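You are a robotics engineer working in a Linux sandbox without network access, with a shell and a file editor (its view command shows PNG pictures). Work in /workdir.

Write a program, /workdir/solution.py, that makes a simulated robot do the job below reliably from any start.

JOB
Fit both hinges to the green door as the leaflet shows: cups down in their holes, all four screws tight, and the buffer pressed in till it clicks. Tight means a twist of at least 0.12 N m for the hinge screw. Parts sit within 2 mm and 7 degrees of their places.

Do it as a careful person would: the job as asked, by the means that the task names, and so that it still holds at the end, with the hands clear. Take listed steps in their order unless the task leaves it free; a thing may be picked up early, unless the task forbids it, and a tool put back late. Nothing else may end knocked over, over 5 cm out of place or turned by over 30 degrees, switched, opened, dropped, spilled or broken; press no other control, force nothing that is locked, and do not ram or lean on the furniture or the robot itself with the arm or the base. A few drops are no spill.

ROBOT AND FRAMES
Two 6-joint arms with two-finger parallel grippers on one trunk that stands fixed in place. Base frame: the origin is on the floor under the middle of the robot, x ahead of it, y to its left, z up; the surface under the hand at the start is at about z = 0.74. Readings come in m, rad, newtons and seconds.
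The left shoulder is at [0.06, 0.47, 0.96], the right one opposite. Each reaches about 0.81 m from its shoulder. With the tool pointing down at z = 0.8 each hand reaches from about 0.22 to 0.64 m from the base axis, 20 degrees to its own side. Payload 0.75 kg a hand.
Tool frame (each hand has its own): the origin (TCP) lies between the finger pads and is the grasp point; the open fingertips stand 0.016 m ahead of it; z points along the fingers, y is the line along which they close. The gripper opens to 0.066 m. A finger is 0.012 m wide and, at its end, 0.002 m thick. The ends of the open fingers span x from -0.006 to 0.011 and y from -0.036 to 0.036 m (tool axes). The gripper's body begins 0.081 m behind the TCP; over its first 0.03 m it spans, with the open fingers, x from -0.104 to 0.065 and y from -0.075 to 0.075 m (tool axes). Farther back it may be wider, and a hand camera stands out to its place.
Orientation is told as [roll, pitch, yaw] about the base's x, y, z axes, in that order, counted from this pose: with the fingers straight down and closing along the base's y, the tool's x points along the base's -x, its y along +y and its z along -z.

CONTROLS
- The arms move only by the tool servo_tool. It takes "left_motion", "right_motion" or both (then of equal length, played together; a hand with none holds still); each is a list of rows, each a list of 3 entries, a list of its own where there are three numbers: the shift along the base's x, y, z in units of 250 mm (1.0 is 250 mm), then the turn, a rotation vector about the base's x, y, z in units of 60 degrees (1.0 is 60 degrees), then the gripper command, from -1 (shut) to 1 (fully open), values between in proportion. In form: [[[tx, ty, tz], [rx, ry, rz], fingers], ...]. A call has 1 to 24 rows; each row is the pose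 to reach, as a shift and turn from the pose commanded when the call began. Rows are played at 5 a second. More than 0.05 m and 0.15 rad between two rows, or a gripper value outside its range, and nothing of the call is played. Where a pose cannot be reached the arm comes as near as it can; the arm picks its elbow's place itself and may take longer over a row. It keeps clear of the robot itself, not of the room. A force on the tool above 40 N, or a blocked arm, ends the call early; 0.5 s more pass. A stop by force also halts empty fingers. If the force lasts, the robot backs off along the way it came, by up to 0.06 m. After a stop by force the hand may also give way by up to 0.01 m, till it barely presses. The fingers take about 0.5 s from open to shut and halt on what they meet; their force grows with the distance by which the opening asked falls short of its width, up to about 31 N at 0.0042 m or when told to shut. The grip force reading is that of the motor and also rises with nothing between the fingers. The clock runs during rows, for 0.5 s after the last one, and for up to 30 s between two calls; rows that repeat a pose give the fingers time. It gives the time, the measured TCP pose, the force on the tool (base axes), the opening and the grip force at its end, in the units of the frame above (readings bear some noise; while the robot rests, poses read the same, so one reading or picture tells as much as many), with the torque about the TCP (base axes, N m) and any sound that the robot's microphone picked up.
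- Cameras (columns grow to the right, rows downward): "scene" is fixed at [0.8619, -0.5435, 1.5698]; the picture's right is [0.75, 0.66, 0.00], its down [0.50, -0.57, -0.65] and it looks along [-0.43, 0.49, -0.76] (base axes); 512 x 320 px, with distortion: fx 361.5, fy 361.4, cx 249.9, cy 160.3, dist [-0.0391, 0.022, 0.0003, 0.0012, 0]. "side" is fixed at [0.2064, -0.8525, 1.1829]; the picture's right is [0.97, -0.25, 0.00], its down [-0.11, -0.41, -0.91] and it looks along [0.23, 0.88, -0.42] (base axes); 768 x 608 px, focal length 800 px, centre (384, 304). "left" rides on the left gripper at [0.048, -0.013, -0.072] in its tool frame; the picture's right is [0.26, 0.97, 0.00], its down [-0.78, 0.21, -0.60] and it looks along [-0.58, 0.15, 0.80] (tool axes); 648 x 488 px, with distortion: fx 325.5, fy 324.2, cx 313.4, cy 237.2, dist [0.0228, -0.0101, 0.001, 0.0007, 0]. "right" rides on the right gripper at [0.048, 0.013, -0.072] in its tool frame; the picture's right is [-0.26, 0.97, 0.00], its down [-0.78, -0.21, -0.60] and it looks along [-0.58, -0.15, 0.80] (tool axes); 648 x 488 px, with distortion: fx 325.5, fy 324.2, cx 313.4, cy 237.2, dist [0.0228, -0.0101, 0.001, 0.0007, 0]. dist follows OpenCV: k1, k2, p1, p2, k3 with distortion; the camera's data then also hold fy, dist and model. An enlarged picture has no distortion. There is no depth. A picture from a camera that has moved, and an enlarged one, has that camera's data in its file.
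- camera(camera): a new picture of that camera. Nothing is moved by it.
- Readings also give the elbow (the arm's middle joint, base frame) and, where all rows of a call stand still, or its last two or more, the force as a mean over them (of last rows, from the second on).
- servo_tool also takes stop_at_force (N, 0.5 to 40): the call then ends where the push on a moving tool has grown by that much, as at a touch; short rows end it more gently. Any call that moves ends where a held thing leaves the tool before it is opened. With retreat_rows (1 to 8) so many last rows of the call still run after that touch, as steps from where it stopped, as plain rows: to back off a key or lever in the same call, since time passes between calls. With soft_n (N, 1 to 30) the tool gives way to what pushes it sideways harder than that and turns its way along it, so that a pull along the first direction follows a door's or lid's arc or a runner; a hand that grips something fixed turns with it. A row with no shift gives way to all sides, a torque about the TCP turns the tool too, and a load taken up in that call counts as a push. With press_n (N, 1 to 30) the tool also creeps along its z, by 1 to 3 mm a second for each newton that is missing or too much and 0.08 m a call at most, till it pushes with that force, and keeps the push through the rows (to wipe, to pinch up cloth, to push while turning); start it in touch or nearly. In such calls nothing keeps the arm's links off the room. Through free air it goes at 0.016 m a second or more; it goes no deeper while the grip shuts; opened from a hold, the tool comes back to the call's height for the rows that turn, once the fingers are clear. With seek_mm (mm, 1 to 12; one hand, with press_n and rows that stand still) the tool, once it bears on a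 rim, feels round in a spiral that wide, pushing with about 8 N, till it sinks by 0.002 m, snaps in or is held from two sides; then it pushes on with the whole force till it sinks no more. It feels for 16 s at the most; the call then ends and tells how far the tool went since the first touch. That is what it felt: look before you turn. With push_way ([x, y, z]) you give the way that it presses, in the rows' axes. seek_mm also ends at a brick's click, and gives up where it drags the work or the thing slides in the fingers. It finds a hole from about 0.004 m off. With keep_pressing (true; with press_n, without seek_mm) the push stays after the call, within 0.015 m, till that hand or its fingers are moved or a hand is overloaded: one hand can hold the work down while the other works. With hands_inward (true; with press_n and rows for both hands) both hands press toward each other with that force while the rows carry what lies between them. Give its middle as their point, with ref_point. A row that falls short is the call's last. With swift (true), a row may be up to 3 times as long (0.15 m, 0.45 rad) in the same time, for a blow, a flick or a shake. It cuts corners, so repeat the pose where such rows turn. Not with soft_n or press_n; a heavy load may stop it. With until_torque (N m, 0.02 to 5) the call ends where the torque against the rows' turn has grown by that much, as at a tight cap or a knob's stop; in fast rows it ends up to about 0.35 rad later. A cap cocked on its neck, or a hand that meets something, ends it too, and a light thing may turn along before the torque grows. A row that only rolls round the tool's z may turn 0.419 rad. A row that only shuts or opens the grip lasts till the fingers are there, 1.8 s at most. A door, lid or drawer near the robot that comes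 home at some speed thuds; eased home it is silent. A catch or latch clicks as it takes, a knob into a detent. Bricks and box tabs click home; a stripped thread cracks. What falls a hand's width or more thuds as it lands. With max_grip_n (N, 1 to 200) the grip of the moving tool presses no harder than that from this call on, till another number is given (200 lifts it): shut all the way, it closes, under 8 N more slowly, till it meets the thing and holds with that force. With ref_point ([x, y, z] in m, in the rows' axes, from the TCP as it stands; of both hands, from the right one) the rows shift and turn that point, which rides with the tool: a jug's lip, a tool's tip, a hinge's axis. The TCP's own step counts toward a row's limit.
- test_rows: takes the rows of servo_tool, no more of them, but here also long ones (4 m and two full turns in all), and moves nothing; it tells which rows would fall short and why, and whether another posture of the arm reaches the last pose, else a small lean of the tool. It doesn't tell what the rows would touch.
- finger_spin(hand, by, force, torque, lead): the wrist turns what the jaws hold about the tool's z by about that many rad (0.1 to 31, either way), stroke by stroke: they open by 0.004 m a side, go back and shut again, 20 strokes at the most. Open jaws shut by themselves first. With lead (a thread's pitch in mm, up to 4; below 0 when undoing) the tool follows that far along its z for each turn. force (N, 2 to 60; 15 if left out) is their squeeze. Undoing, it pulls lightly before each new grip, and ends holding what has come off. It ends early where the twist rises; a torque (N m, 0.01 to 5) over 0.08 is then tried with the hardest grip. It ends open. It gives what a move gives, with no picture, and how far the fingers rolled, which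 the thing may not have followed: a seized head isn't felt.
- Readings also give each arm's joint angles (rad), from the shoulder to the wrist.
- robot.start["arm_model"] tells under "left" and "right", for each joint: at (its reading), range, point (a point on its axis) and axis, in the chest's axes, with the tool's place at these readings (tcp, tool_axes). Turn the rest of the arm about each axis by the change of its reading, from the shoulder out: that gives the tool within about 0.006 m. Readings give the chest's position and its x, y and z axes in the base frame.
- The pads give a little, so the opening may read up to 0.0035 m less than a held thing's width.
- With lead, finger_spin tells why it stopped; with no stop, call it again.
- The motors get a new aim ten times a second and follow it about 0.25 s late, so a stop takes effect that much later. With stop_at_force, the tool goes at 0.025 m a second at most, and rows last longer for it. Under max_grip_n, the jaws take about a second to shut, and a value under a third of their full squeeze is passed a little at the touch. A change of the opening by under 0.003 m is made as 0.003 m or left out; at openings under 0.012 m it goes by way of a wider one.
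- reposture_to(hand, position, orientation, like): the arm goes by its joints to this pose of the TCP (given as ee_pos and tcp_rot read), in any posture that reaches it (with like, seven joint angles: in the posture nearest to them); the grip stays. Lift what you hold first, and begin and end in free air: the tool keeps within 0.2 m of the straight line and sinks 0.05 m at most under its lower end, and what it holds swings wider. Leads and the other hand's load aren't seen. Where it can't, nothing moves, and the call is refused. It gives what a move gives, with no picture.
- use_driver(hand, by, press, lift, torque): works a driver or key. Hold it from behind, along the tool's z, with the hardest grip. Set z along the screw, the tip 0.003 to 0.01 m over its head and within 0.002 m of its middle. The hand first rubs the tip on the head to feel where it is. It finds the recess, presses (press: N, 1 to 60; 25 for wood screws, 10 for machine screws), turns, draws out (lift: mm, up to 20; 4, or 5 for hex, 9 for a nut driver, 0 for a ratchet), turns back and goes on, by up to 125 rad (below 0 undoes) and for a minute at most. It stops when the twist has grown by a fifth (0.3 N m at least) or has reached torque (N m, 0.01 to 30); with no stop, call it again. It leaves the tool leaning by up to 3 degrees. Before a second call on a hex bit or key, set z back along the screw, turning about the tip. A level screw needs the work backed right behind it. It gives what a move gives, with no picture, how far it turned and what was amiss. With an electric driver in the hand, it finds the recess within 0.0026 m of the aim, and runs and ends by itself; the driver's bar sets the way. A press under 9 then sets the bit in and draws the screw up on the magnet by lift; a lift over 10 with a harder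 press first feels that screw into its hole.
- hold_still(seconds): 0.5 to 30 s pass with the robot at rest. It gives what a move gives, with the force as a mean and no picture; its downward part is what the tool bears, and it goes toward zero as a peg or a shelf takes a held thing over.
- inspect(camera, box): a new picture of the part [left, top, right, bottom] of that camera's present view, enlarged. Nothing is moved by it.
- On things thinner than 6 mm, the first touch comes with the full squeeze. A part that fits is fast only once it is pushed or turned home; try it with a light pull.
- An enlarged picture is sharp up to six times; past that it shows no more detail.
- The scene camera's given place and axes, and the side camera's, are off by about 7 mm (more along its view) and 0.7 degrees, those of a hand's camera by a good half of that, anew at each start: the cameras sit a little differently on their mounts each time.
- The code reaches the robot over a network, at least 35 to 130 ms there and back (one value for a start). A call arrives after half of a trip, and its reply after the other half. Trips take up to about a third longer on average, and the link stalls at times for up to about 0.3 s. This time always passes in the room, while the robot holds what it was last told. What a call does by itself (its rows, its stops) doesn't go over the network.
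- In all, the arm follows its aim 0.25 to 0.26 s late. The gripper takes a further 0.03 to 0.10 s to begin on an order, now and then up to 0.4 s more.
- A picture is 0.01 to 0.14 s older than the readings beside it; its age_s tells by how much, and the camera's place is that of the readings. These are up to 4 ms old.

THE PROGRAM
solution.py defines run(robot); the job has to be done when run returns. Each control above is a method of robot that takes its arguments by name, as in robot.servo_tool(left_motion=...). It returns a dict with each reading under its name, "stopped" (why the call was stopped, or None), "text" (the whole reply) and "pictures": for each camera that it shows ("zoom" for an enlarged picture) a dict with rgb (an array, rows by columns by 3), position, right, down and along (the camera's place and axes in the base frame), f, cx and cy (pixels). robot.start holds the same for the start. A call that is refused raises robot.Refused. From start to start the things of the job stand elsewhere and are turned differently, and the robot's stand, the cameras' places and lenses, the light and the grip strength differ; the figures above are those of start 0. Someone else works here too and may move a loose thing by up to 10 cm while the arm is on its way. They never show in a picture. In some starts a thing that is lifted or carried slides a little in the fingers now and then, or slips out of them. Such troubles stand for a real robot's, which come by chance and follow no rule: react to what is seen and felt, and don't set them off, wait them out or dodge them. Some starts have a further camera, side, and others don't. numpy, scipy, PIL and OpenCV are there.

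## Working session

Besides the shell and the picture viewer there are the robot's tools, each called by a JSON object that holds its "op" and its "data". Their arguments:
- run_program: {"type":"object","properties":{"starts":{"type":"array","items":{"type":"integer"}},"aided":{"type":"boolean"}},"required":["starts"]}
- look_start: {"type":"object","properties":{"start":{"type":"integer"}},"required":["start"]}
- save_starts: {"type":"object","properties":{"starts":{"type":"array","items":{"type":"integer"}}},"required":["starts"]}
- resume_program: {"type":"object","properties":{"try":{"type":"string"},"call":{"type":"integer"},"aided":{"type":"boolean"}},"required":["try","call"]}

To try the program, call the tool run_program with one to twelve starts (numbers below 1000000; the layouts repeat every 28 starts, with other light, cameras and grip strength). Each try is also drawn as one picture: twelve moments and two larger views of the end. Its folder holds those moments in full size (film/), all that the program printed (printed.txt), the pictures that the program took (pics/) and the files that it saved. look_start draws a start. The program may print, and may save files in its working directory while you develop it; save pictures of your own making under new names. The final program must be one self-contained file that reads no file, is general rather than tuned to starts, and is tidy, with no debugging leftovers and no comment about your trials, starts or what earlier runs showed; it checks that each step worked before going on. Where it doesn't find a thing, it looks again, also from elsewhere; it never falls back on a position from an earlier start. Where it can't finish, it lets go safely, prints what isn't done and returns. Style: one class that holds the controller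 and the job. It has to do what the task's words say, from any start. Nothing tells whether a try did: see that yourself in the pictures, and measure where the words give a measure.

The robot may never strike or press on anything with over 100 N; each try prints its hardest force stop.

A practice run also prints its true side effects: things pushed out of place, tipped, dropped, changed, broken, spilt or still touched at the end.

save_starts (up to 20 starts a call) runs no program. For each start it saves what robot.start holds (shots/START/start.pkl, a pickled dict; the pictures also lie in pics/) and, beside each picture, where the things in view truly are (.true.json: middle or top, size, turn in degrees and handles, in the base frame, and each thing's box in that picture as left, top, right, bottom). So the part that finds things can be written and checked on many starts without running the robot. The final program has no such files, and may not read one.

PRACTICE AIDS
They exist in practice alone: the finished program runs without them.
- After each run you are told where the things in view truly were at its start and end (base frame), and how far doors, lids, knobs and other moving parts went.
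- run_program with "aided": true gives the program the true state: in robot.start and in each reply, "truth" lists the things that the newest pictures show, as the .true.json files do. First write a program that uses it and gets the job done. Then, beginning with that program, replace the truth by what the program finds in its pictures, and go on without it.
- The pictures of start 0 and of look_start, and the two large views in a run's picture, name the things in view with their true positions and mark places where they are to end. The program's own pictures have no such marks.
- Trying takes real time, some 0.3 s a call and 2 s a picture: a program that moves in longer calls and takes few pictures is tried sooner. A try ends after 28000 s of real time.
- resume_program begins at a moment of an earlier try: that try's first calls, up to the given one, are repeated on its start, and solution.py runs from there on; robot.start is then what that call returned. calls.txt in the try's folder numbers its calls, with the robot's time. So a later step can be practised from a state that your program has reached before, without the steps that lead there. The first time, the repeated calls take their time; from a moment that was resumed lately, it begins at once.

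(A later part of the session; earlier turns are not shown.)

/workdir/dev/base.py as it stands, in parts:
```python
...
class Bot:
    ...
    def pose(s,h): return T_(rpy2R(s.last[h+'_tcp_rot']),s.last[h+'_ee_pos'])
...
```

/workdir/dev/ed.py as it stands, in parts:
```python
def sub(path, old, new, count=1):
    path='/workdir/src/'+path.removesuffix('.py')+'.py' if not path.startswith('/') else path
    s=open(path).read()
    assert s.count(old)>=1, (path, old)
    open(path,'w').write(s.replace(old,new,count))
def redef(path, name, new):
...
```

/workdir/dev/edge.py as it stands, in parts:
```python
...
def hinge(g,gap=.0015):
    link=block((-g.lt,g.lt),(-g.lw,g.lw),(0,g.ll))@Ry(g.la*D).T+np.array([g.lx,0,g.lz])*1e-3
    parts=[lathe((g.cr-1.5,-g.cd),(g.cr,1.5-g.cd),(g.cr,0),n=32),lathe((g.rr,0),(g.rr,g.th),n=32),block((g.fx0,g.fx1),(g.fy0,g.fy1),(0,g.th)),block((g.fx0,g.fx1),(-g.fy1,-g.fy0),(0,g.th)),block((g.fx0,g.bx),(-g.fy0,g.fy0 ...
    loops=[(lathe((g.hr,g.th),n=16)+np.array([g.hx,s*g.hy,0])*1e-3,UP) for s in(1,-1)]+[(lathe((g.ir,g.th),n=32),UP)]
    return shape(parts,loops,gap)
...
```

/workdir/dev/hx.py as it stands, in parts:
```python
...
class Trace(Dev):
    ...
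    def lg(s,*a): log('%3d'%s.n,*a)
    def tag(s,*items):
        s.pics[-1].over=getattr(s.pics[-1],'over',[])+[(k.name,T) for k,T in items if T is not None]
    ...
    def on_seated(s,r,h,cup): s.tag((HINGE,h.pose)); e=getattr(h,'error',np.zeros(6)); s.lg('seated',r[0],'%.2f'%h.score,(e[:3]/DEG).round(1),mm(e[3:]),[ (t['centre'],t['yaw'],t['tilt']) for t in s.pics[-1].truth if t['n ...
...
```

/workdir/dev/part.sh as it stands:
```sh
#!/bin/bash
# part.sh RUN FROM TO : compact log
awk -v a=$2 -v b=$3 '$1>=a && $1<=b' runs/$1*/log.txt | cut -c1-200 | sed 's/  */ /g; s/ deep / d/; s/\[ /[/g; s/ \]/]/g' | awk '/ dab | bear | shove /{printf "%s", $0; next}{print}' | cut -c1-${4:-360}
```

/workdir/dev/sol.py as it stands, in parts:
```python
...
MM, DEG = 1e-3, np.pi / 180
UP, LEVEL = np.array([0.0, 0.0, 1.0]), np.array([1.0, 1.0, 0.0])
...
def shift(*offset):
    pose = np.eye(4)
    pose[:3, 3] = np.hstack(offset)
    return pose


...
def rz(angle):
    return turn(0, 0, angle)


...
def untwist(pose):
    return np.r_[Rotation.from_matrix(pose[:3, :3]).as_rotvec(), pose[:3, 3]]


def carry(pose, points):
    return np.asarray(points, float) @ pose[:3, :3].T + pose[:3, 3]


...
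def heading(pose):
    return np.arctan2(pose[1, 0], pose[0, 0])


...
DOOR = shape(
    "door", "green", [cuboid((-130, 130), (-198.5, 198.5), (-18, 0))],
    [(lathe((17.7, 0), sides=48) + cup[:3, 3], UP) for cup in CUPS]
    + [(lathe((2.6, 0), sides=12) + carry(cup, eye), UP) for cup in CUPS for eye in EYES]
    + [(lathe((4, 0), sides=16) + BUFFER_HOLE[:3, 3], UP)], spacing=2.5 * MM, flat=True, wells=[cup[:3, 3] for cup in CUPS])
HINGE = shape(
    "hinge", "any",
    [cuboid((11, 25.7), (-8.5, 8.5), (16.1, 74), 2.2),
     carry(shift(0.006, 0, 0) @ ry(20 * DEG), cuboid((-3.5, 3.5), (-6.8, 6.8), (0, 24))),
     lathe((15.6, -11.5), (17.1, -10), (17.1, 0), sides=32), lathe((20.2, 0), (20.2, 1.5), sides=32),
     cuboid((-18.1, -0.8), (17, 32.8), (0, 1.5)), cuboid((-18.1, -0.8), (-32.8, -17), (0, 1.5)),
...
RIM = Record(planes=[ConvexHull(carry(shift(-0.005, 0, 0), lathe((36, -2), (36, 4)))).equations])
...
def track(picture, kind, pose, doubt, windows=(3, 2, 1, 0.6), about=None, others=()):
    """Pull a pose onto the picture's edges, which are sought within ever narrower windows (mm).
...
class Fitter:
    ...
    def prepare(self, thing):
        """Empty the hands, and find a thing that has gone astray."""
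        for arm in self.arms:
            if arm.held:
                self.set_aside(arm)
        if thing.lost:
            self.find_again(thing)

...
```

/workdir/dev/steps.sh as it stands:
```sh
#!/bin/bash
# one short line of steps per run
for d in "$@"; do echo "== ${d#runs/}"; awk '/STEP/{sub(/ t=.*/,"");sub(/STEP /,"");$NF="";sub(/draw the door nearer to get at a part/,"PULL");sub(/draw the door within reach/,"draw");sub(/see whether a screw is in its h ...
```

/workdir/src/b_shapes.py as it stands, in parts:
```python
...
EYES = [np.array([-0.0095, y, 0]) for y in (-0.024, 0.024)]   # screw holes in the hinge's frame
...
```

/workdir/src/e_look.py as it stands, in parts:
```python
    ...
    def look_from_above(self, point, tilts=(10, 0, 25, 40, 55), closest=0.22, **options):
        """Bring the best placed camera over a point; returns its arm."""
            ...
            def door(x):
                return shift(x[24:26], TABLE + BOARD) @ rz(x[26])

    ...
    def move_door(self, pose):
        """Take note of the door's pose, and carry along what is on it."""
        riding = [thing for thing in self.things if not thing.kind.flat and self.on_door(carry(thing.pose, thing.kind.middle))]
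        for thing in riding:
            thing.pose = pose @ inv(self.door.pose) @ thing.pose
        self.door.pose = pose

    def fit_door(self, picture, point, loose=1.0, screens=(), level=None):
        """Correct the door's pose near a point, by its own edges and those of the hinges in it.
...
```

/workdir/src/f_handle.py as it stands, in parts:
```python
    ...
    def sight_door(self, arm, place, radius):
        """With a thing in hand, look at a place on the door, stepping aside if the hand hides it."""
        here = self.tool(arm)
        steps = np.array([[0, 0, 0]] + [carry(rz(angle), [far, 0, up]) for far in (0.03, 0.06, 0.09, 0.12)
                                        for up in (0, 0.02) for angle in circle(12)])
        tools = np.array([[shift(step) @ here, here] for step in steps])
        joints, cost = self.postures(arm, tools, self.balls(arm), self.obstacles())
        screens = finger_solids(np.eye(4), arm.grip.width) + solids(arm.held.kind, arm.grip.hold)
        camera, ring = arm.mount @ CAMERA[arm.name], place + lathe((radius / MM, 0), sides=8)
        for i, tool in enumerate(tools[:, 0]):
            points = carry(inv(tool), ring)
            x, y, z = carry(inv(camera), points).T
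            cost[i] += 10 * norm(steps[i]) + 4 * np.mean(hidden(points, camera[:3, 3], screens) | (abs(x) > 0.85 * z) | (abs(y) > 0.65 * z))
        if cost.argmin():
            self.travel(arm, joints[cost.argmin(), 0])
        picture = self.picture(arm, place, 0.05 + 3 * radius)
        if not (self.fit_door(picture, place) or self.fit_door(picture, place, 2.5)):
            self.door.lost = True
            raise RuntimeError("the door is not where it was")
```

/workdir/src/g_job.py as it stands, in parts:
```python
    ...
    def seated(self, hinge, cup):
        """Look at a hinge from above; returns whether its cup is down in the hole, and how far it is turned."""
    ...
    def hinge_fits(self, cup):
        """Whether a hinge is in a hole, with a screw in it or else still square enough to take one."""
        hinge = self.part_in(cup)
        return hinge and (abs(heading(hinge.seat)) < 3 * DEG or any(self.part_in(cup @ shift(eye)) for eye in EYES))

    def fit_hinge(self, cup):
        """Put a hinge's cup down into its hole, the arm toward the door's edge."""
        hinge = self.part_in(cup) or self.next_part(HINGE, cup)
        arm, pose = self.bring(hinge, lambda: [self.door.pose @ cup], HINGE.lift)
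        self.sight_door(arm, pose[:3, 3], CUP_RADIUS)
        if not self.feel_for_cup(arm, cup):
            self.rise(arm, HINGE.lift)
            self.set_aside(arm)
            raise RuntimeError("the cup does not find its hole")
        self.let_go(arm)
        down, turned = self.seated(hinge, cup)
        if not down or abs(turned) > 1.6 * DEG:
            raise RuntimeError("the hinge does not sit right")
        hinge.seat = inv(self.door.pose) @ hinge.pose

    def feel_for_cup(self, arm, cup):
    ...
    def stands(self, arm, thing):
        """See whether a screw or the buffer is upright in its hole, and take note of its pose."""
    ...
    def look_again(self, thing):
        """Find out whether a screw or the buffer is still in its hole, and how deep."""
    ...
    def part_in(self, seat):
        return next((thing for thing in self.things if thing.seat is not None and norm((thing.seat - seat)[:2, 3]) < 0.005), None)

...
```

```bash
cd /workdir && python dev/fn.py new && sed -n 80,200p dev/hx.py | grep -n "seated" ; cat dev/exp_whole.py; cat > tmp/e1.py <<'EOF'
import sys; sys.path.insert(0,'/workdir/dev')
from ed import *
redef('src/g_job.py','look_again','''    def look_again(self, thing):
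        """Find out whether a part is still in its hole, and how it sits there."""
        self.prepare(self.door)
        place = (self.door.pose @ thing.seat)[:3, 3]
        for chance in (0, 2):
            if thing.kind is HINGE:
                if self.seated(thing, shift(thing.seat[:3, 3]), chance):
                    return
            elif self.stands(self.look_from_above(place + 0.008 * UP, (50, 40, 60), chance=chance, but=thing), thing):
                return
        thing.lost = not any(screw.fast for screw in self.screws_in(thing))
        if thing.lost:
            for screw in self.screws_in(thing):
                screw.lost = True
            thing.seat = None
''')
redef('src/g_job.py','seated','''    def seated(self, hinge, cup, chance=0):
        """Look at a hinge from above; returns whether its cup is down in the hole, and notes how far it is turned."""
        place = carry(self.door.pose, cup[:3, 3])
        arm = self.look_from_above(place + 0.01 * UP, (20, 10, 30, 40, 50), chance=chance, but=hinge)
        picture = self.picture(arm, place + 0.015 * UP, 0.13)
        fit = track(picture, HINGE, self.door.pose @ cup, [0.03, 0.03, 0.06, 0.003, 0.003, 0.003], (5, 4, 3, 2, 1, 0.6),
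                    others=[(DOOR, self.door.pose @ shift(0, 0, -0.002))])
        hinge.seat, hinge.unseen = None, 0
        self.door.lost = not self.fit_door(picture, place, 1.0, [(HINGE, fit.pose), (RIM, fit.pose)])
        error = untwist(inv(self.door.pose @ cup) @ fit.pose)
        hinge.score, hinge.error = fit.score, error
        hinge.lost = fit.score < HINGE.least or norm(error[:2]) > 0.04 or norm(error[3:5]) > 0.006 or abs(error[5]) > 0.003
        if not hinge.lost:
            self.move_door(shift(*(fit.pose - self.door.pose @ cup)[:2, 3], 0) @ self.door.pose)
            hinge.pose = self.door.pose @ cup @ rz(error[2])
        return not (hinge.lost or self.door.lost), error[2]
''')
EOF
echo
```

```text
def new(kind, pose):
    """A thing; seat is its place in the door's frame once it is fitted."""
    return Record(kind=kind, pose=pose, seat=None, pushed=False, fast=False, lost=False, stranded=False, misses=0, tried=[], score=0)

40:    def on_seated(s,r,h,cup): s.tag((HINGE,h.pose)); e=getattr(h,'error',np.zeros(6)); s.lg('seated',r[0],'%.2f'%h.score,(e[:3]/DEG).round(1),mm(e[3:]),[ (t['centre'],t['yaw'],t['tilt']) for t in s.pics[-1].truth if t['name'] in ('concealed hinge','wall unit door')])
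64:traced(Trace,'press_on','push','shove','fit_flange','find_driver','spot_driver','survey','fingers','servo','take_aim','examine','check_hold','fit_door','choose_grip','dab','set_down','seated','tip_over','stands','aim_bit','bear_down')
from hx import *
def run(robot):
    F=Trace(robot)
    try: F.run()
    except Exception: log(traceback.format_exc()[-1200:])
    log('END',[s[0] for s in F.pending()],F.n,'calls','real %.0f'%(time.time()-F.t0),F.readings['t'],'cpu %.0f'%time.process_time(),'rss',__import__('resource').getrusage(0).ru_maxrss//1024); F.flush(); F.dump()
```

```bash
cd /workdir && sed -n 80,200p dev/hx.py | cut -c1-260
```

```text
        s.lg('refine',thing.kind.name,r,'%.2f'%thing.score,'moved %.0f axis %.0f spin %.0f'%(1e3*norm(carry(T,m)-carry(thing.pose,m)),angle_between(T,thing.pose)/DEG,heading(inv(T)@thing.pose)/DEG),'pic',len(s.pics)-1); return r
    def on_check_hold(s,r,arm,*a):
        s.tag((arm.held.kind,s.pics[-1].tool@arm.grip.hold)); x=untwist(shift(-arm.grip.point)@arm.grip.hold@arm.grip.tool@shift(arm.grip.point))
        s.lg('hold',r,'%.2f'%arm.held.score,'w %.1f'%(s.width(arm)*1e3),(x[:3]/DEG).round(1),mm(x[3:]),'' if arm.grip.fine else 'ROUGH','pic',len(s.pics)-1)
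    def on_fit_door(s,r,*a,**k): s.tag((DOOR,s.door.pose)); s.lg('door',r,'%.2f'%s.door.score,mm(s.door.pose[:2,3]),'%.2f'%(heading(s.door.pose)/DEG)+s.__dict__.pop('turn',''),'pic',len(s.pics)-1)
    def on_choose_grip(s,r,thing,fg): arm,g,T,q=r; s.lg('grip',thing.kind.name,arm.name,'fine' if g.fine else 'rough','z',g.tool[:3,2].round(2),'x',g.tool[:3,0].round(1),'q',q.round(1))
    def on_dab(s,r,arm,goal,point,way=None,deep=0,**k):
        s.dabs.append((arm.name,goal,np.array(point),way,deep,k.get('gain',.6),r,arm.trim.copy(),s.joints(arm),arm.held and arm.held.kind.name,s.n))
        if s.verbose: s.lg('   dab',mm(r),'deep',deep,s.readings.get('sounds') or '')
    def on_fingers(s,r,arm,opening,*a):
        if opening==0 and not arm.held: s.lg('   shut w %.1f'%(s.width(arm)*1e3))
    def on_servo(s,r,arm,*a,**k):
        if not r: s.lg('SHORT',[l for l in s.readings['text'].split('\n') if 'reach' in l],s.joints(arm).round(2))
    def on_take_aim(s,r,arm,*a): s.lg('take_aim',arm.jolted)
    def on_find_driver(s,r,*a):
        s.tag((DRIVER,s.driver.pose),(BLOCK_ALONE,s.block.pose)); s.lg('driver %.2f block %.2f'%(s.driver.score,s.block.score),s.err(s.driver),'block turn %.1f'%((heading(s.block.pose)-heading(s.driver.pose))/DEG),'pic',len(s.pics)-1)
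    def on_spot_driver(s,r,*a): s.lg('spot',mm(r[:2,3]))
    def on_survey(s,r): s.lg('survey',[s.err(t,truths(start_no())) for t in s.things+[s.door] if t.kind.flat or t.kind is HINGE])
    def on_set_down(s,r,arm,*a): s.lg('set down')
    def tr(s,name,near):
        c=[t for t in s.pics[-1].truth if t['name']==name]
        return min(((t['centre'],t['tilt']) for t in c),key=lambda t:norm(np.array(t[0])-near),default=None)
    def on_tip_over(s,r,arm,hole,*a): s.lg('tip',None if r is None else mm(r),s.tr('hinge screw' if arm.held.kind is SCREW else 'door buffer',s.tool(arm)[:3,3]))
    def on_stands(s,r,arm,t,*a): s.tag((t.kind,t.pose)); s.lg('stands',r,'%.2f'%t.score,(t.error[:2]/DEG).round(1),mm(t.error[3:]),s.tr('hinge screw' if t.kind is SCREW else 'door buffer',t.pose[:3,3]),'pic',len(s.pics)-1)
    def on_aim_bit(s,r,arm,t):
        T=s.pics[-1].tool@arm.grip.hold; s.tag((BIT,T),(SCREW,t.pose)); s.lg('aim',r,'bit %.2f screw %.2f'%(s.driver.score,t.score),mm(T[:3,3]-carry(t.pose,RECESS)),'pic',len(s.pics)-1)
    def on_bear_down(s,r,arm,goal,point,force,*a):
        if s.verbose: s.lg('   bear',force,'sank %.1f'%(r*1e3),mm(offset(goal,s.tool(arm),point)[:3]),'F',s.readings[arm.name+'_wrist_force'],s.readings[arm.name+'_ft_torque'][2],*[l for l in s.readings['text'].split('\n') if 'heard' in l.lower()])
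    def on_push(s,r,arm,goal,point,force,*a,**k):
        if force<0: s.lg('   pull',force,mm(offset(goal,s.tool(arm),point)),'F',s.readings[arm.name+'_wrist_force'],s.readings[arm.name+'_ft_torque'])
        if getattr(s,'pl',None): s.lg('   plough',mm(offset(s.pl[0],s.tool(arm),point)[:3]),'lead',mm((goal-s.pl[0])[:3,3]),'F',s.readings[arm.name+'_wrist_force'])
    def plough(s,arm,goal,point,way,force):
        s.lg('plough',arm.name,mm(carry(goal,point)),mm(way),goal[:3,2].round(2)); s.pl=(goal,)
        try: super().plough(arm,goal,point,way,force)
        finally: s.pl=None
    def on_press_on(s,r,arm,d): s.lg('   press_on %.1f'%(d*1e3))
    def on_feel_level(s,r,arm,*a): s.lg('   level',mm(arm.bias))
    def on_shove(s,r,arm,goal): s.lg('   shove',mm(offset(goal,s.tool(arm))))
    def on_fit_flange(s,r,p,h,*a): s.tag((HINGE,h.pose)); s.turn=' hinge %.1f %s'%(heading(h.seat)/DEG,[t['yaw']+90 for t in p.truth if t['name']=='wall unit door' or t['name']=='concealed hinge' and norm(t['centre']-h.pose[:3,3])<.06])
    def on_seated(s,r,h,cup): s.tag((HINGE,h.pose)); e=getattr(h,'error',np.zeros(6)); s.lg('seated',r[0],'%.2f'%h.score,(e[:3]/DEG).round(1),mm(e[3:]),[ (t['centre'],t['yaw'],t['tilt']) for t in s.pics[-1].truth if t['name'] in ('concealed hinge','wall unit d
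    def report(s,e): s.lg('FAIL',e,'|',s.why if 'left the' in str(e) else '')
    def follow(s,arm,path):
        st=Record(path=np.array(path),q0=s.joints(arm),side=arm.side,balls=s.balls(arm),boxes=s.obstacles(),n=s.n)
        try: return super().follow(arm,path)
        except RuntimeError as e:
            st.q1=s.joints(arm); st.text=s.readings['text']; save('stop%d'%s.n,st); raise
    def attempt(s,m,*a):
        if s.n>getattr(s,'limit',1300): sol.TRIES=0; raise SystemError('call limit')
        s.lg('STEP',next((p[0] for p in s.pending() if p[1]==m),''),m.__name__,'t=%.0f real=%.0f'%(s.readings['t'],time.time()-s.t0))
        r=super().attempt(m,*a); s.flush(); return r
    def flush(s):
        for i,p in enumerate(s.pics):
            if p is not None and not getattr(p,'stored',0):
                p.stored=1; q=Record(**{**vars(p),'cache':{}}); q.rgb=cv2.imencode('.jpg',p.rgb,[1,95])[1]; save('p%03d'%i,q)
            if p is not None and i<len(s.pics)-2: s.pics[i]=None
    def restore(s,path):
        S=relink(load(path)); lens=[a.lens for a in s.arms]
        s.arms,s.things,s.door,s.driver,s.block,s.n=S.arms,S.things,S.door,S.driver,S.block,S.n; s.drawn=getattr(S,'drawn',s.drawn)
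    def __init__(s,robot):
        if 'left' not in robot.start.get('pictures',{}): robot.start.setdefault('pictures',{}).update(left=None,right=None)
        super().__init__(robot)
    def check(s,name):
        pics,s.pics=s.pics,[]; s.dump(name); s.pics=pics; s.lg('CHECKPOINT',name)
traced(Trace,'press_on','push','shove','fit_flange','find_driver','spot_driver','survey','fingers','servo','take_aim','examine','check_hold','fit_door','choose_grip','dab','set_down','seated','tip_over','stands','aim_bit','bear_down')
def pic(run,i):
    p=load(glob.glob(f'/workdir/runs/{run}*')[0]+'/p%03d.pkl'%i); p.rgb=cv2.imdecode(p.rgb,1); return p
def show(run,idx,cols=4,w=480):
    K={k.name:k for k in (DOOR,HINGE,SCREW,BUFFER,DRIVER,BIT,TOOL_BLOCK,BLOCK_ALONE)}; ims=[]
    for i in idx:
        r,i=i if isinstance(i,tuple) else (run,i)
        p=pic(r,i); im=p.rgb.copy()
        for (n,T),c in zip(getattr(p,'over',[])[::-1],((255,0,0),(0,0,255),(0,255,255))): draw(p,K[n],T,im,c)
        cv2.putText(im,str(i),(5,30),0,1,(255,255,0),2); ims.append(im)
    sheet(ims,cols=cols,w=w)
def revive(run,name='state'):
    S=relink(load(glob.glob(f'/workdir/runs/{run}*')[0]+f'/{name}.pkl'))
    F=offline([[],[]]); F.arms,F.things,F.door,F.driver,F.block,F.unseen=S.arms,S.things,S.door,S.driver,S.block,None
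    F.joints=lambda arm:PARKED; return F
```

```bash
cd /workdir && cat > tmp/e1.py <<'EOF'
import sys; sys.path.insert(0,'/workdir/dev')
from ed import *
redef('src/g_job.py','look_again','''    def look_again(self, thing):
        """Find out whether a part is still in its hole, and how it sits there."""
        self.prepare(self.door)
        place, cup = (self.door.pose @ thing.seat)[:3, 3], shift(thing.seat[:3, 3])
        for chance in (0, 2):
            if thing.kind is HINGE:
                if self.seated(thing, cup, chance):
                    return
            elif self.stands(self.look_from_above(place + 0.008 * UP, (50, 40, 60), chance=chance, but=thing), thing):
                return
        thing.seat = None
''')
redef('src/g_job.py','seated','''    def seated(self, hinge, cup, chance=0):
        """Look at a hinge from above; returns whether its cup is down in the hole, and notes how far it is turned."""
        place = carry(self.door.pose, cup[:3, 3])
        arm = self.look_from_above(place + 0.01 * UP, (20, 10, 30, 40, 50), chance=chance, but=hinge)
        picture = self.picture(arm, place + 0.015 * UP, 0.13)
        fit = track(picture, HINGE, self.door.pose @ cup, [0.03, 0.03, 0.06, 0.003, 0.003, 0.003], (5, 4, 3, 2, 1, 0.6),
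                    others=[(DOOR, self.door.pose @ shift(0, 0, -0.002))])
        hinge.seat = None
        self.door.lost = not self.fit_door(picture, place, 1.0, [(HINGE, fit.pose), (RIM, fit.pose)])
        error = untwist(inv(self.door.pose @ cup) @ fit.pose)
        hinge.score, hinge.error = fit.score, error
        hinge.lost = fit.score < HINGE.least or norm(error[:2]) > 0.04 or norm(error[3:5]) > 0.006 or abs(error[5]) > 0.003
        if hinge.lost or self.door.lost:
            return False
        self.move_door(shift(*(fit.pose - self.door.pose @ cup)[:2, 3], 0) @ self.door.pose)
        hinge.seat = cup @ rz(error[2])
        hinge.pose = self.door.pose @ hinge.seat
        return True
''')
sub('src/g_job.py','''        down, turned = self.seated(hinge, cup)
        if not down or abs(turned) > 1.6 * DEG:
            raise RuntimeError("the hinge does not sit right")
        hinge.seat = inv(self.door.pose) @ hinge.pose
''','''        if not self.seated(hinge, cup) or abs(heading(hinge.seat)) > 1.6 * DEG:
            hinge.seat = None
            raise RuntimeError("the hinge does not sit right")
''')
sub('src/f_handle.py','''            self.door.lost = True
            raise RuntimeError("the door is not where it was")
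''','''            self.door.lost = True
            for thing in self.things:                     # or else a loose hinge there has been knocked out
                if thing.kind is HINGE and thing.seat is not None and norm(thing.pose[:3, 3] - place) < 0.04:
                    thing.lost = not any(screw and screw.fast for screw in self.screws_in(thing.seat))
            raise RuntimeError("the door is not where it was")
''')
sub('src/g_job.py','''        return hinge and (abs(heading(hinge.seat)) < 3 * DEG or any(self.part_in(cup @ shift(eye)) for eye in EYES))
''','''        return hinge and (abs(heading(hinge.seat)) < 3 * DEG or any(self.screws_in(cup)))

    def screws_in(self, cup):
        return [self.part_in(shift(cup[:3, 3] + eye)) for eye in EYES]
''')
sub('dev/hx.py',"def on_seated(s,r,h,cup): s.tag((HINGE,h.pose)); e=getattr(h,'error',np.zeros(6)); s.lg('seated',r[0],","def on_seated(s,r,h,cup,*a): s.tag((HINGE,h.pose)); e=getattr(h,'error',np.zeros(6)); s.lg('seated',r,")
EOF
python tmp/e1.py && grep -n "^EYES\|^CUPS\|^PILOTS" src/b_shapes.py && ./build.sh && cp dev/exp_whole.py dev/exp.py && python -c "
import sys; sys.path.insert(0,'dev'); import hx"
```

```text
Traceback (most recent call last):
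  File "/workdir/tmp/e1.py", line 3, in <module>
    redef('src/g_job.py','look_again','''    def look_again(self, thing):
    ~~~~~^^^^^^^^^^^^^^^^^^^^^^^^^^^^^^^^^^^^^^^^^^^^^^^^^^^^^^^^^^^^^^^^
            """Find out whether a part is still in its hole, and how it sits there."""
            ^^^^^^^^^^^^^^^^^^^^^^^^^^^^^^^^^^^^^^^^^^^^^^^^^^^^^^^^^^^^^^^^^^^^^^^^^^
    ...<8 lines>...
            thing.seat = None
            ^^^^^^^^^^^^^^^^^
    ''')
    ^^^^
  File "/workdir/dev/ed.py", line 9, in redef
    path=path if path.startswith('/') else '/workdir/src/'+path.removesuffix('.py')+'.py'; L=open(path).read().split('\n')
                                                                                             ~~~~^^^^^^
FileNotFoundError: [Errno 2] No such file or directory: '/workdir/src/src/g_job.py'
```

```bash
cd /workdir && cat dev/ed.py && sed -i "s#'src/#'#g; s#'dev/hx.py'#'/workdir/dev/hx.py'#" tmp/e1.py && python tmp/e1.py && grep -n "^EYES\|^CUPS\|^PILOTS" src/b_shapes.py && ./build.sh && cp dev/exp_whole.py dev/exp.py && python -c "
import sys; sys.path.insert(0,'dev'); import hx"
```

```text
def sub(path, old, new, count=1):
    path='/workdir/src/'+path.removesuffix('.py')+'.py' if not path.startswith('/') else path
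    s=open(path).read()
    assert s.count(old)>=1, (path, old)
    open(path,'w').write(s.replace(old,new,count))
def redef(path, name, new):
    "replace a method or function (by name) with new text"
    import re
    path=path if path.startswith('/') else '/workdir/src/'+path.removesuffix('.py')+'.py'; L=open(path).read().split('\n')
    i=next(k for k,l in enumerate(L) if re.match(r'\s*def '+name+r'\(',l)); ind=len(L[i])-len(L[i].lstrip())
    j=i+1
    while j<len(L) and (not L[j].strip() or len(L[j])-len(L[j].lstrip())>ind): j+=1
    while not L[j-1].strip(): j-=1
    open(path,'w').write('\n'.join(L[:i]+(new.strip('\n').split('\n') if new.strip() else [])+L[j+(not new.strip()):]))
106:CUPS = [shift(0.107, y, 0) for y in (-0.1148, 0.1148)]    # in the door's frame: x to its hinge edge
107:EYES = [np.array([-0.0095, y, 0]) for y in (-0.024, 0.024)]   # screw holes in the hinge's frame
109:PILOTS = [cup @ shift(eye) for cup in CUPS for eye in EYES]
```

{"op": "run_program", "data": {"starts": [90,122,72,157,102], "aided": true}}

```text
start 90: the program ran to its end; ended at 1515 s after 743 calls; force stops 0; side effects: none; picture: runs/060_start90/film.png
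truly, at the start (base frame, m): concealed hinge middle [0.468, 0.26, 0.786], turned -94.0 degrees; concealed hinge middle [0.624, 0.382, 0.763], turned -35.0 degrees; hinge screw middle [0.337, -0.116, 0.744], turned -61.0 degrees; hinge screw middle [0.346, -0.353, 0.744], turned 119.0 degrees; hinge screw middle [0.666, -0.303, 0.744], turned -62.0 degrees; hinge screw middle [0.414, -0.284, 0.744], turned -88.0 degrees; door buffer middle [0.34, -0.427, 0.748], turned -60.0 degrees; electric cross screwdriver middle [0.571, -0.39, 0.899], turned -82.0 degrees; way bar (green end pushed in: it drives in; red: o middle [0.566, -0.39, 0.848], slid to 0.005 (shut -0.005, open 0.005); screw block middle [0.445, -0.35, 0.749], turned -90.0 degrees; electric cross screwdriver shaft middle [0.572, -0.39, 0.795], turned to -0.0 degrees (shut 0.0, open 360.0); cross screwdriver middle [0.583, -0.473, 0.841], turned -82.0 degrees; wall unit door middle [0.505, -0.05, 0.749], turned -90.0 degrees; tool block middle [0.578, -0.432, 0.775], turned -82.0 degrees
truly, at the end (base frame, m): concealed hinge middle [0.611, -0.168, 0.789], turned -88.0 degrees; concealed hinge middle [0.612, 0.062, 0.789], turned -91.0 degrees; hinge screw middle [0.6, 0.038, 0.755], turned 0.0 degrees; hinge screw middle [0.599, -0.144, 0.755], turned -73.0 degrees; hinge screw middle [0.598, -0.192, 0.755], turned 90.0 degrees; hinge screw middle [0.6, 0.086, 0.755], turned -1.0 degrees; door buffer middle [0.396, -0.052, 0.758], turned -139.0 degrees; electric cross screwdriver middle [0.575, -0.392, 0.899], turned -100.0 degrees; screw block middle [0.445, -0.35, 0.749], turned -90.0 degrees; cross screwdriver middle [0.583, -0.472, 0.841], turned -82.0 degrees; way bar (green end pushed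 in: it drives in; red: o middle [0.568, -0.39, 0.849], slid to 0.005 (shut -0.005, open 0.005); electric cross screwdriver shaft middle [0.572, -0.39, 0.795], turned to -11677.2 degrees (shut 0.0, open 360.0); tool block middle [0.578, -0.432, 0.775], turned -82.0 degrees
truly, parts that move: way bar (green end pushed in: it drives in; red: o slides from -5 (shut) to 5 (open) mm: 5 at the start, 5 to 5 on the way, 5 at the end; electric cross screwdriver shaft turns from 0 (shut) to 360 (open) degrees: -0 at the start, -11677.5 to -0 on the way, -11677.2 at the end

start 122: the program ran to its end; ended at 2760 s after 1316 calls; force stops 1, the hardest at 48 N; side effects: none; picture: runs/060_start122/film.png
truly, at the start (base frame, m): concealed hinge middle [0.634, 0.4, 0.783], turned -157.0 degrees; concealed hinge middle [0.451, 0.332, 0.786], turned 4.0 degrees; hinge screw middle [0.342, -0.129, 0.744], turned 168.0 degrees; hinge screw middle [0.322, -0.281, 0.744], turned 125.0 degrees; hinge screw middle [0.36, -0.315, 0.744], turned -168.0 degrees; hinge screw middle [0.422, -0.262, 0.744], turned 104.0 degrees; door buffer middle [0.388, -0.134, 0.748], turned 157.0 degrees; electric cross screwdriver middle [0.54, -0.197, 0.899], turned -97.0 degrees; way bar (green end pushed in: it drives in; red: o middle [0.535, -0.197, 0.848], slid to 0.005 (shut -0.005, open 0.005); screw block middle [0.395, -0.2, 0.749], turned -90.0 degrees; cross screwdriver middle [0.531, -0.281, 0.841], turned -97.0 degrees; electric cross screwdriver shaft middle [0.541, -0.197, 0.795], turned to -0.0 degrees (shut 0.0, open 360.0); wall unit door middle [0.455, 0.1, 0.749], turned -90.0 degrees; tool block middle [0.536, -0.24, 0.775], turned -97.0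 degrees; hinge block middle [0.465, 0.41, 0.749], turned -90.0 degrees
truly, at the end (base frame, m): concealed hinge middle [0.556, 0.222, 0.789], turned -88.0 degrees; concealed hinge middle [0.563, -0.007, 0.789], turned -87.0 degrees; hinge screw middle [0.545, 0.198, 0.766], turned -175.0 degrees; hinge screw middle [0.551, -0.032, 0.766], turned -112.0 degrees; hinge screw middle [0.549, 0.016, 0.766], turned 0.0 degrees; hinge screw middle [0.549, -0.033, 0.777], turned -53.0 degrees; door buffer middle [0.388, -0.134, 0.748], turned 157.0 degrees; wall unit door middle [0.449, 0.105, 0.749], turned -89.0 degrees; electric cross screwdriver shaft middle [0.541, -0.197, 0.795], turned to -0.0 degrees (shut 0.0, open 360.0); way bar (green end pushed in: it drives in; red: o middle [0.535, -0.197, 0.848], slid to 0.005 (shut -0.005, open 0.005); electric cross screwdriver middle [0.54, -0.197, 0.899], turned -97.0 degrees; screw block middle [0.395, -0.2, 0.749], turned -90.0 degrees; tool block middle [0.536, -0.24, 0.775], turned -97.0 degrees; leaflet middle [0.793, 0.091, 0.873], turned -102.0 degrees; cross screwdriver middle [0.531, -0.281, 0.841], turned -97.0 degrees; hinge block middle [0.456, 0.402, 0.749], turned -91.0 degrees
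truly, parts that move: way bar (green end pushed in: it drives in; red: o slides from -5 (shut) to 5 (open) mm: 5 at the start, 5 to 5 on the way, 5 at the end; electric cross screwdriver shaft turns from 0 (shut) to 360 (open) degrees: -0 at the start, -0 to -0 on the way, -0 at the end

start 72: the program ran to its end; ended at 1806 s after 800 calls; force stops 0; side effects: none; picture: runs/060_start72/film.png
truly, at the start (base frame, m): concealed hinge middle [0.695, 0.428, 0.783], turned -150.0 degrees; concealed hinge middle [0.406, 0.476, 0.783], turned -99.0 degrees; hinge screw middle [0.375, -0.322, 0.744], turned -148.0 degrees; hinge screw middle [0.545, -0.372, 0.744], turned 151.0 degrees; hinge screw middle [0.347, -0.028, 0.744], turned 109.0 degrees; hinge screw middle [0.344, -0.211, 0.744], turned -173.0 degrees; door buffer middle [0.532, -0.244, 0.748], turned 119.0 degrees; wall unit door middle [0.505, 0.05, 0.749], turned -90.0 degrees; screw block middle [0.452, -0.233, 0.749], turned -86.0 degrees; hinge block middle [0.515, 0.36, 0.749], turned -90.0 degrees; electric cross screwdriver middle [0.685, -0.252, 0.899], turned -111.0 degrees; cross screwdriver middle [0.656, -0.33, 0.841], turned -111.0 degrees; way bar (green end pushed in: it drives in; red: o middle [0.681, -0.25, 0.848], slid to 0.005 (shut -0.005, open 0.005); electric cross screwdriver shaft middle [0.686, -0.252, 0.795], turned to -0.0 degrees (shut 0.0, open 360.0); tool block middle [0.67, -0.292, 0.775], turned -111.0 degrees; leaflet middle [0.801, 0.102, 0.873], turned -81.0 degrees
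truly, at the end (base frame, m): concealed hinge middle [0.618, -0.056, 0.789], turned -89.0 degrees; concealed hinge middle [0.612, 0.174, 0.789], turned -87.0 degrees; hinge screw middle [0.605, -0.032, 0.755], turned 106.0 degrees; hinge screw middle [0.607, -0.08, 0.755], turned 97.0 degrees; hinge screw middle [0.6, 0.15, 0.755], turned 90.0 degrees; hinge screw middle [0.598, 0.198, 0.755], turned -75.0 degrees; door buffer middle [0.4, 0.053, 0.758], turned -34.0 degrees; hinge block middle [0.515, 0.36, 0.749], turned -90.0 degrees; screw block middle [0.449, -0.234, 0.749], turned -86.0 degrees
truly, parts that move: way bar (green end pushed in: it drives in; red: o slides from -5 (shut) to 5 (open) mm: 5 at the start, 5 to 5 on the way, 5 at the end; electric cross screwdriver shaft turns from 0 (shut) to 360 (open) degrees: -0 at the start, -7940.5 to 0.6 on the way, -7940.3 at the end

start 157: the program ran to its end; ended at 1595 s after 723 calls; force stops 0; side effects: none; picture: runs/060_start157/film.png
truly, at the start (base frame, m): concealed hinge middle [0.656, 0.429, 0.783], turned -154.0 degrees; concealed hinge middle [0.675, 0.249, 0.762], turned -160.0 degrees; hinge screw middle [0.337, -0.243, 0.744], turned -153.0 degrees; hinge screw middle [0.47, -0.327, 0.744], turned -88.0 degrees; hinge screw middle [0.342, -0.051, 0.744], turned 88.0 degrees; hinge screw middle [0.402, -0.339, 0.744], turned 179.0 degrees; door buffer middle [0.335, -0.126, 0.748], turned -18.0 degrees; electric cross screwdriver middle [0.595, -0.243, 0.899], turned -54.0 degrees; screw block middle [0.445, -0.25, 0.749], turned -90.0 degrees; way bar (green end pushed in: it drives in; red: o middle [0.592, -0.246, 0.848], slid to 0.005 (shut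 -0.005, open 0.005); wall unit door middle [0.505, 0.05, 0.749], turned -90.0 degrees; electric cross screwdriver shaft middle [0.596, -0.243, 0.795], turned to -0.0 degrees (shut 0.0, open 360.0)
truly, at the end (base frame, m): concealed hinge middle [0.636, -0.062, 0.789], turned -89.0 degrees; concealed hinge middle [0.628, 0.168, 0.789], turned -88.0 degrees; hinge screw middle [0.615, 0.192, 0.755], turned 113.0 degrees; hinge screw middle [0.623, -0.086, 0.755], turned 65.0 degrees; hinge screw middle [0.617, 0.144, 0.755], turned 42.0 degrees; hinge screw middle [0.622, -0.038, 0.755], turned 78.0 degrees; door buffer middle [0.416, 0.047, 0.758], turned -94.0 degrees; screw block middle [0.445, -0.25, 0.749], turned -90.0 degrees; electric cross screwdriver middle [0.594, -0.245, 0.899], turned -47.0 degrees; hinge block middle [0.515, 0.36, 0.749], turned -90.0 degrees; way bar (green end pushed in: it drives in; red: o middle [0.591, -0.248, 0.848], slid to 0.005 (shut -0.005, open 0.005)
truly, parts that move: way bar (green end pushed in: it drives in; red: o slides from -5 (shut) to 5 (open) mm: 5 at the start, 5 to 5 on the way, 5 at the end; electric cross screwdriver shaft turns from 0 (shut) to 360 (open) degrees: -0 at the start, -27539.1 to -0 on the way, -27538.2 at the end

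start 102: the program ran to its end; ended at 1488 s after 693 calls; force stops 0; side effects: none; picture: runs/060_start102/film.png
truly, at the start (base frame, m): concealed hinge middle [0.378, 0.278, 0.783], turned 98.0 degrees; concealed hinge middle [0.709, 0.339, 0.783], turned -28.0 degrees; hinge screw middle [0.341, -0.261, 0.744], turned -159.0 degrees; hinge screw middle [0.588, -0.243, 0.744], turned -151.0 degrees; hinge screw middle [0.516, -0.459, 0.744], turned -167.0 degrees; hinge screw middle [0.325, -0.147, 0.744], turned -162.0 degrees; door buffer middle [0.53, -0.294, 0.748], turned -16.0 degrees; screw block middle [0.445, -0.3, 0.749], turned -90.0 degrees; wall unit door middle [0.505, 0.0, 0.749], turned -90.0 degrees; electric cross screwdriver middle [0.671, -0.279, 0.899], turned -63.0 degrees; way bar (green end pushed in: it drives in; red: o middle [0.667, -0.281, 0.848], slid to 0.005 (shut -0.005, open 0.005); cross screwdriver middle [0.71, -0.353, 0.841], turned -63.0 degrees; electric cross screwdriver shaft middle [0.672, -0.279, 0.795], turned to -0.0 degrees (shut 0.0, open 360.0); tool block middle [0.691, -0.317, 0.775], turned -63.0 degrees; hinge block middle [0.515, 0.31, 0.749], turned -90.0 degrees
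truly, at the end (base frame, m): concealed hinge middle [0.616, -0.117, 0.789], turned -92.0 degrees; concealed hinge middle [0.616, 0.113, 0.789], turned -92.0 degrees; hinge screw middle [0.604, 0.137, 0.755], turned 33.0 degrees; hinge screw middle [0.604, 0.089, 0.755], turned 44.0 degrees; hinge screw middle [0.603, -0.093, 0.755], turned 60.0 degrees; hinge screw middle [0.603, -0.141, 0.755], turned 126.0 degrees; door buffer middle [0.4, -0.001, 0.758], turned 122.0 degrees; screw block middle [0.445, -0.3, 0.749], turned -90.0 degrees; hinge block middle [0.515, 0.31, 0.749], turned -90.0 degrees
truly, parts that move: way bar (green end pushed in: it drives in; red: o slides from -5 (shut) to 5 (open) mm: 5 at the start, 5 to 5 on the way, 5 at the end; electric cross screwdriver shaft turns from 0 (shut) to 360 (open) degrees: -0 at the start, -13669.3 to 0.6 on the way, -13669.3 at the end
```

```bash
cd /workdir && for r in runs/060*; do echo $r; dev/steps.sh $r | cut -c1-1500; done
```

```text
runs/060_start102
== 060_start102
0 survey|74 fit hinge 1|149 fit hinge 2|204 set 3|298 set 1|327 set 4|384 set 2|417 tighten 1|456 !screw has not gone down|457 see|469 tighten 1|503 tighten 2|521 tighten 3|539 tighten 4|581 put the driver back|620 set the buffer|673 press the buffer in|691|693| END [] 693 calls real 1523 148
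runs/060_start122
== 060_start122
0 survey|73 fit hinge 1|130 fit hinge 2|166 set 3|227 !screw does not find its hole|228 fit hinge 2|279 set 3|308 set 1|319 !right arm was stopped: stopped in row 1|320 set 1|320 !nogrip screw|321 set 1|353 set 4|449 !screw does not find its hole|450 set 4|460 !screw left the fingers|461 set 4|493 set 2|559 !a screw is not found again|560 set 2|566 !nogrip screw|567 set 2|629 !a screw is not found again|630 set 2|693 !a screw is not found again|694 set 2|863 !a screw is not found again|864 set 2|922 !a screw is not found again|923 set 2|990 !a screw is not found again|991 set 2|1049 !a screw is not found again|1050 set 2|1115 !a screw is not found again|1116 set 2|1177 !a screw is not found again|1178 set 2|1287 !screw does not find its hole|1288 set 2| if s.n>getattr(s,'limit',1 SystemError: call limit END ['tighten screw 1', 'tight
runs/060_start157
== 060_start157
0 survey|73 fit hinge 1| 73 !nogrip hinge|74 fit hinge 1| 80 !nogrip hinge|81 fit hinge 1| 92 !hinge left the fingers|93 fit hinge 1|134 fit hinge 2|198 set 3|250 set 1|306 set 4|366 set 2|409 tighten 1|453 !screw has not gone down|454 see|469 tighten 1|502 !screw has not gone down|503 see|517 tighten 1|544 tighten 2|562 tighten 3|604 tighten 4|622 put the driver back|658 set the buffer|709 press the buffer in|720|723| END [] 723 calls real 1726 159
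runs/060_start72
== 060_start72
0 survey|115 !a screw is not found|116 survey|191 fit hinge 1|250 fit hinge 2|284 set 3|339 set 1|372 set 4|487 !screw does not find its hole|488 set 4|516 set 2|548 tighten 1|587 tighten 2|604 tighten 3|647 tighten 4|668 put the driver back|705 set the buffer|781 press the buffer in|798|800| END [] 800 calls real 1868 180
runs/060_start90
== 060_start90
0 survey|71 fit hinge 1|128 fit hinge 2|184 set 3|241 set 1|283 !screw does not find its hole|284 set 1|351 set 4|406 !screw left the fingers|407 set 4|446 set 2|477 see|482 set 2|512 tighten 1|566 !screw has not gone down|567 see|579 tighten 1|612 tighten 2|632 tighten 3|653 tighten 4|673 put the driver back|686 set the buffer|725 press the buffer in|740|740| END [] 743 calls real 1635 151
```

```bash
cd /workdir && dev/part.sh 060_start122 432 575 200
```

```text
432 dab [2.1 1.5 -0.5] d0.003 433 hold True 0.74 w 9.3 [4.3 -1.2 -2.6] [-3. 0.1 2.] pic 100
433 door True 0.76 [464.2 100.] 0.24 hinge 1.6 [1.0, 1.0] pic 100
433 tip [-17. 0.8 -0.] ([0.536, 0.241, 0.767], 1)
434 dab [0.2 -1. -0.5] d0 435 dab [-0.6 1. 0.2] d0 436 hold True 0.73 w 9.6 [3.1 -0.9 -1.8] [-3. 0.1 2.] pic 101
436 door True 0.66 [464.3 99.5] 0.24 hinge -0.4 [1.0, 1.0] pic 101
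436 tip [-0.9 1.5 5.2] ([0.552, 0.242, 0.772], 2)
437 dab [0.4 0.6 0.7] d0.0013 438 hold True 0.58 w 9.6 [3.3 -0.5 -1.8] [-4.6 0.2 1.] ROUGH pic 102
438 door True 0.71 [464.1 98.8] 0.24 hinge 1.3 [2.0, 1.0] pic 102
438 tip [1.4 1. 2.4] ([0.555, 0.241, 0.769], 10)
442 hold True 0.68 w 9.6 [2.8 2.7 -0.7] [-5.2 -0. 1.2] ROUGH pic 103
444 dab [1. -1.5 -1.2] d0 445 dab [0. -0.1 -0.6] d0.003 449 refine screw True 0.79 moved 1 axis 0 spin 0 pic 104
449 set down
449 FAIL the screw does not find its hole | 
450 STEP set screw 4 stand t=959 real=1024
450 grip screw left fine z [0.53 0. -0.85] x [-0.8 0. -0.5] q [0.3 0.7 1.6 0.7 1.3 0.7]
452 refine screw True 0.82 moved 0 axis 0 spin -0 pic 105
454 dab [0.5 -1.1 -3.] d0 455 dab [1. -0. 1.8] d0 456 dab [0.4 1. 2.9] d0.002 457 shut w 9.6
459 hold True 0.82 w 9.6 [0.9 -0.9 -0.4] [-1.8 -0.1 2.5] pic 106
460 FAIL the screw left the fingers | ('stopped in row 8 (left hand): the held thing left the tool; the commanded pose is now the measured one', 0.0, 0.0658)
461 STEP set screw 4 stand t=978 real=1046
463 take_aim False
465 examine screw [436. 197. 761.] True 0.60
465 grip screw left fine z [0.73 0. -0.68] x [-0.7 0. -0.7] q [0.6 1.1 0.6 0.1 1.9 0.1]
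468 refine screw True 0.78 moved 2 axis 0 spin -0 pic 108
470 dab [0.1 0.2 0.8] d0 471 dab [-0.3 -0.6 -1.4] d0 472 dab [0.6 -0.3 1.6] d0.002 473 shut w 9.6
475 hold True 0.77 w 9.6 [-1.1 0.1 1.5] [-0. -0.1 1.9] pic 109
478 hold True 0.63 w 9.6 [-0.6 -0. 1.1] [0.3 -0.2 2.1] pic 110
479 door True 0.71 [462.6 96.5] 0.47 hinge 2.3 [3.0, 1.0] pic 111
481 dab [-0.3 -0.9 -0.1] d0 482 dab [1.9 -0.1 0.9] d0 483 dab [0.7 -0.8 -0.1] d0.003 484 hold True 0.71 w 9.6 [-0.9 -2.8 1.5] [0.5 -0.2 2.4] pic 112
484 door True 0.73 [463.5 96.] 0.66 hinge 1.8 [3.0, 1.0] pic 112
484 tip [-18.6 -2.1 0.] ([0.534, 0.238, 0.767], 0)
485 dab [-1.3 1.5 -2.2] d0 486 dab [-0. -0.2 1.3] d0 487 hold True 0.67 w 9.6 [-1.3 -2.1 2.3] [-0.3 -0.2 4.1] pic 113
487 door True 0.77 [463.2 95.6] 0.65 hinge 2.5 [3.0, 1.0] pic 113
487 tip [0.2 -2.1 6.] ([0.553, 0.239, 0.773], 3)
488 dab [0.2 -0.3 -1.4] d0.0013 489 hold True 0.56 w 9.6 [-2.8 -3.7 2.5] [-0.8 0. 5.] pic 114
489 door True 0.70 [463.1 95.3] 0.73 hinge 2.6 [3.0, 1.0] pic 114
489 tip [0.2 -2.2 -1.1] ([0.552, 0.24, 0.766], 0)
493 door True 0.71 [462.6 96.5] 0.61 hinge 2.0 [3.0, 1.0] pic 115
493 stands True 0.78 [-1.5 -0.6] [0.1 0.1 -0.3] ([0.552, 0.24, 0.766], 0) pic 115
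493 STEP set screw 2 stand t=1033 real=1118
498 examine screw [429. -262. 743.] False 0.21
500 examine screw [625. -360. 743.] False 0.41
501 examine screw [455. -245. 761.] True 0.48
503 examine screw [464. -246. 745.] False 0.43
504 examine screw [395. -240. 761.] False 0.10
507 examine screw [465. -245. 761.] False 0.27
508 examine screw [395. -245. 743.] False 0.12
509 examine screw [440. -245. 761.] False 0.18
512 examine screw [660. -270. 743.] False 0.13
513 examine screw [400. -225. 761.] False 0.20
514 examine screw [460. -290. 743.] False 0.00
517 examine screw [505. -345. 743.] False 0.00
518 examine screw [540. -105. 743.] False 0.16
519 examine screw [385. -275. 743.] False 0.00
522 examine screw [460. -285. 743.] False 0.00
523 examine screw [460. -165. 761.] False 0.14
524 examine screw [385. -275. 743.] False 0.00
527 examine screw [470. -165. 743.] True 0.53
529 examine screw [470. -170. 744.] False 0.37
530 examine screw [560. 205. 750.] False 0.00
531 examine screw [450. -180. 761.] False 0.30
537 examine screw [410. 400. 750.] False 0.18
538 examine screw [560. 460. 761.] False 0.39
539 examine screw [380. 455. 761.] False 0.22
542 examine screw [380. 470. 743.] False 0.16
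543 examine screw [615. 175. 743.] True 0.51
545 examine screw [570. 182. 762.] False 0.00
546 examine screw [485. 300. 743.] False 0.17
550 examine screw [650. -235. 743.] False 0.41
551 examine screw [610. 0. 743.] False 0.08
552 examine screw [670. 5. 743.] False 0.32
557 examine screw [580. -10. 750.] False 0.22
558 examine screw [570. -105. 743.] False 0.40
559 examine screw [550. -105. 743.] False 0.00
559 FAIL a screw is not found again | 
560 STEP set screw 2 stand t=1178 real=1281
562 examine screw [429. -262. 743.] False 0.13
564 examine screw [460. -245. 761.] True 0.50
566 examine screw [468. -243. 748.] True 0.46
566 FAIL no grip brings the screw to its place | 
567 STEP set screw 2 stand t=1193 real=1301
569 examine screw [468. -241. 761.] False 0.27
571 examine screw [575. -10. 750.] False 0.23
572 examine screw [550. -105. 743.] False 0.45
573 examine screw [465. -245. 761.] False 0.34
```

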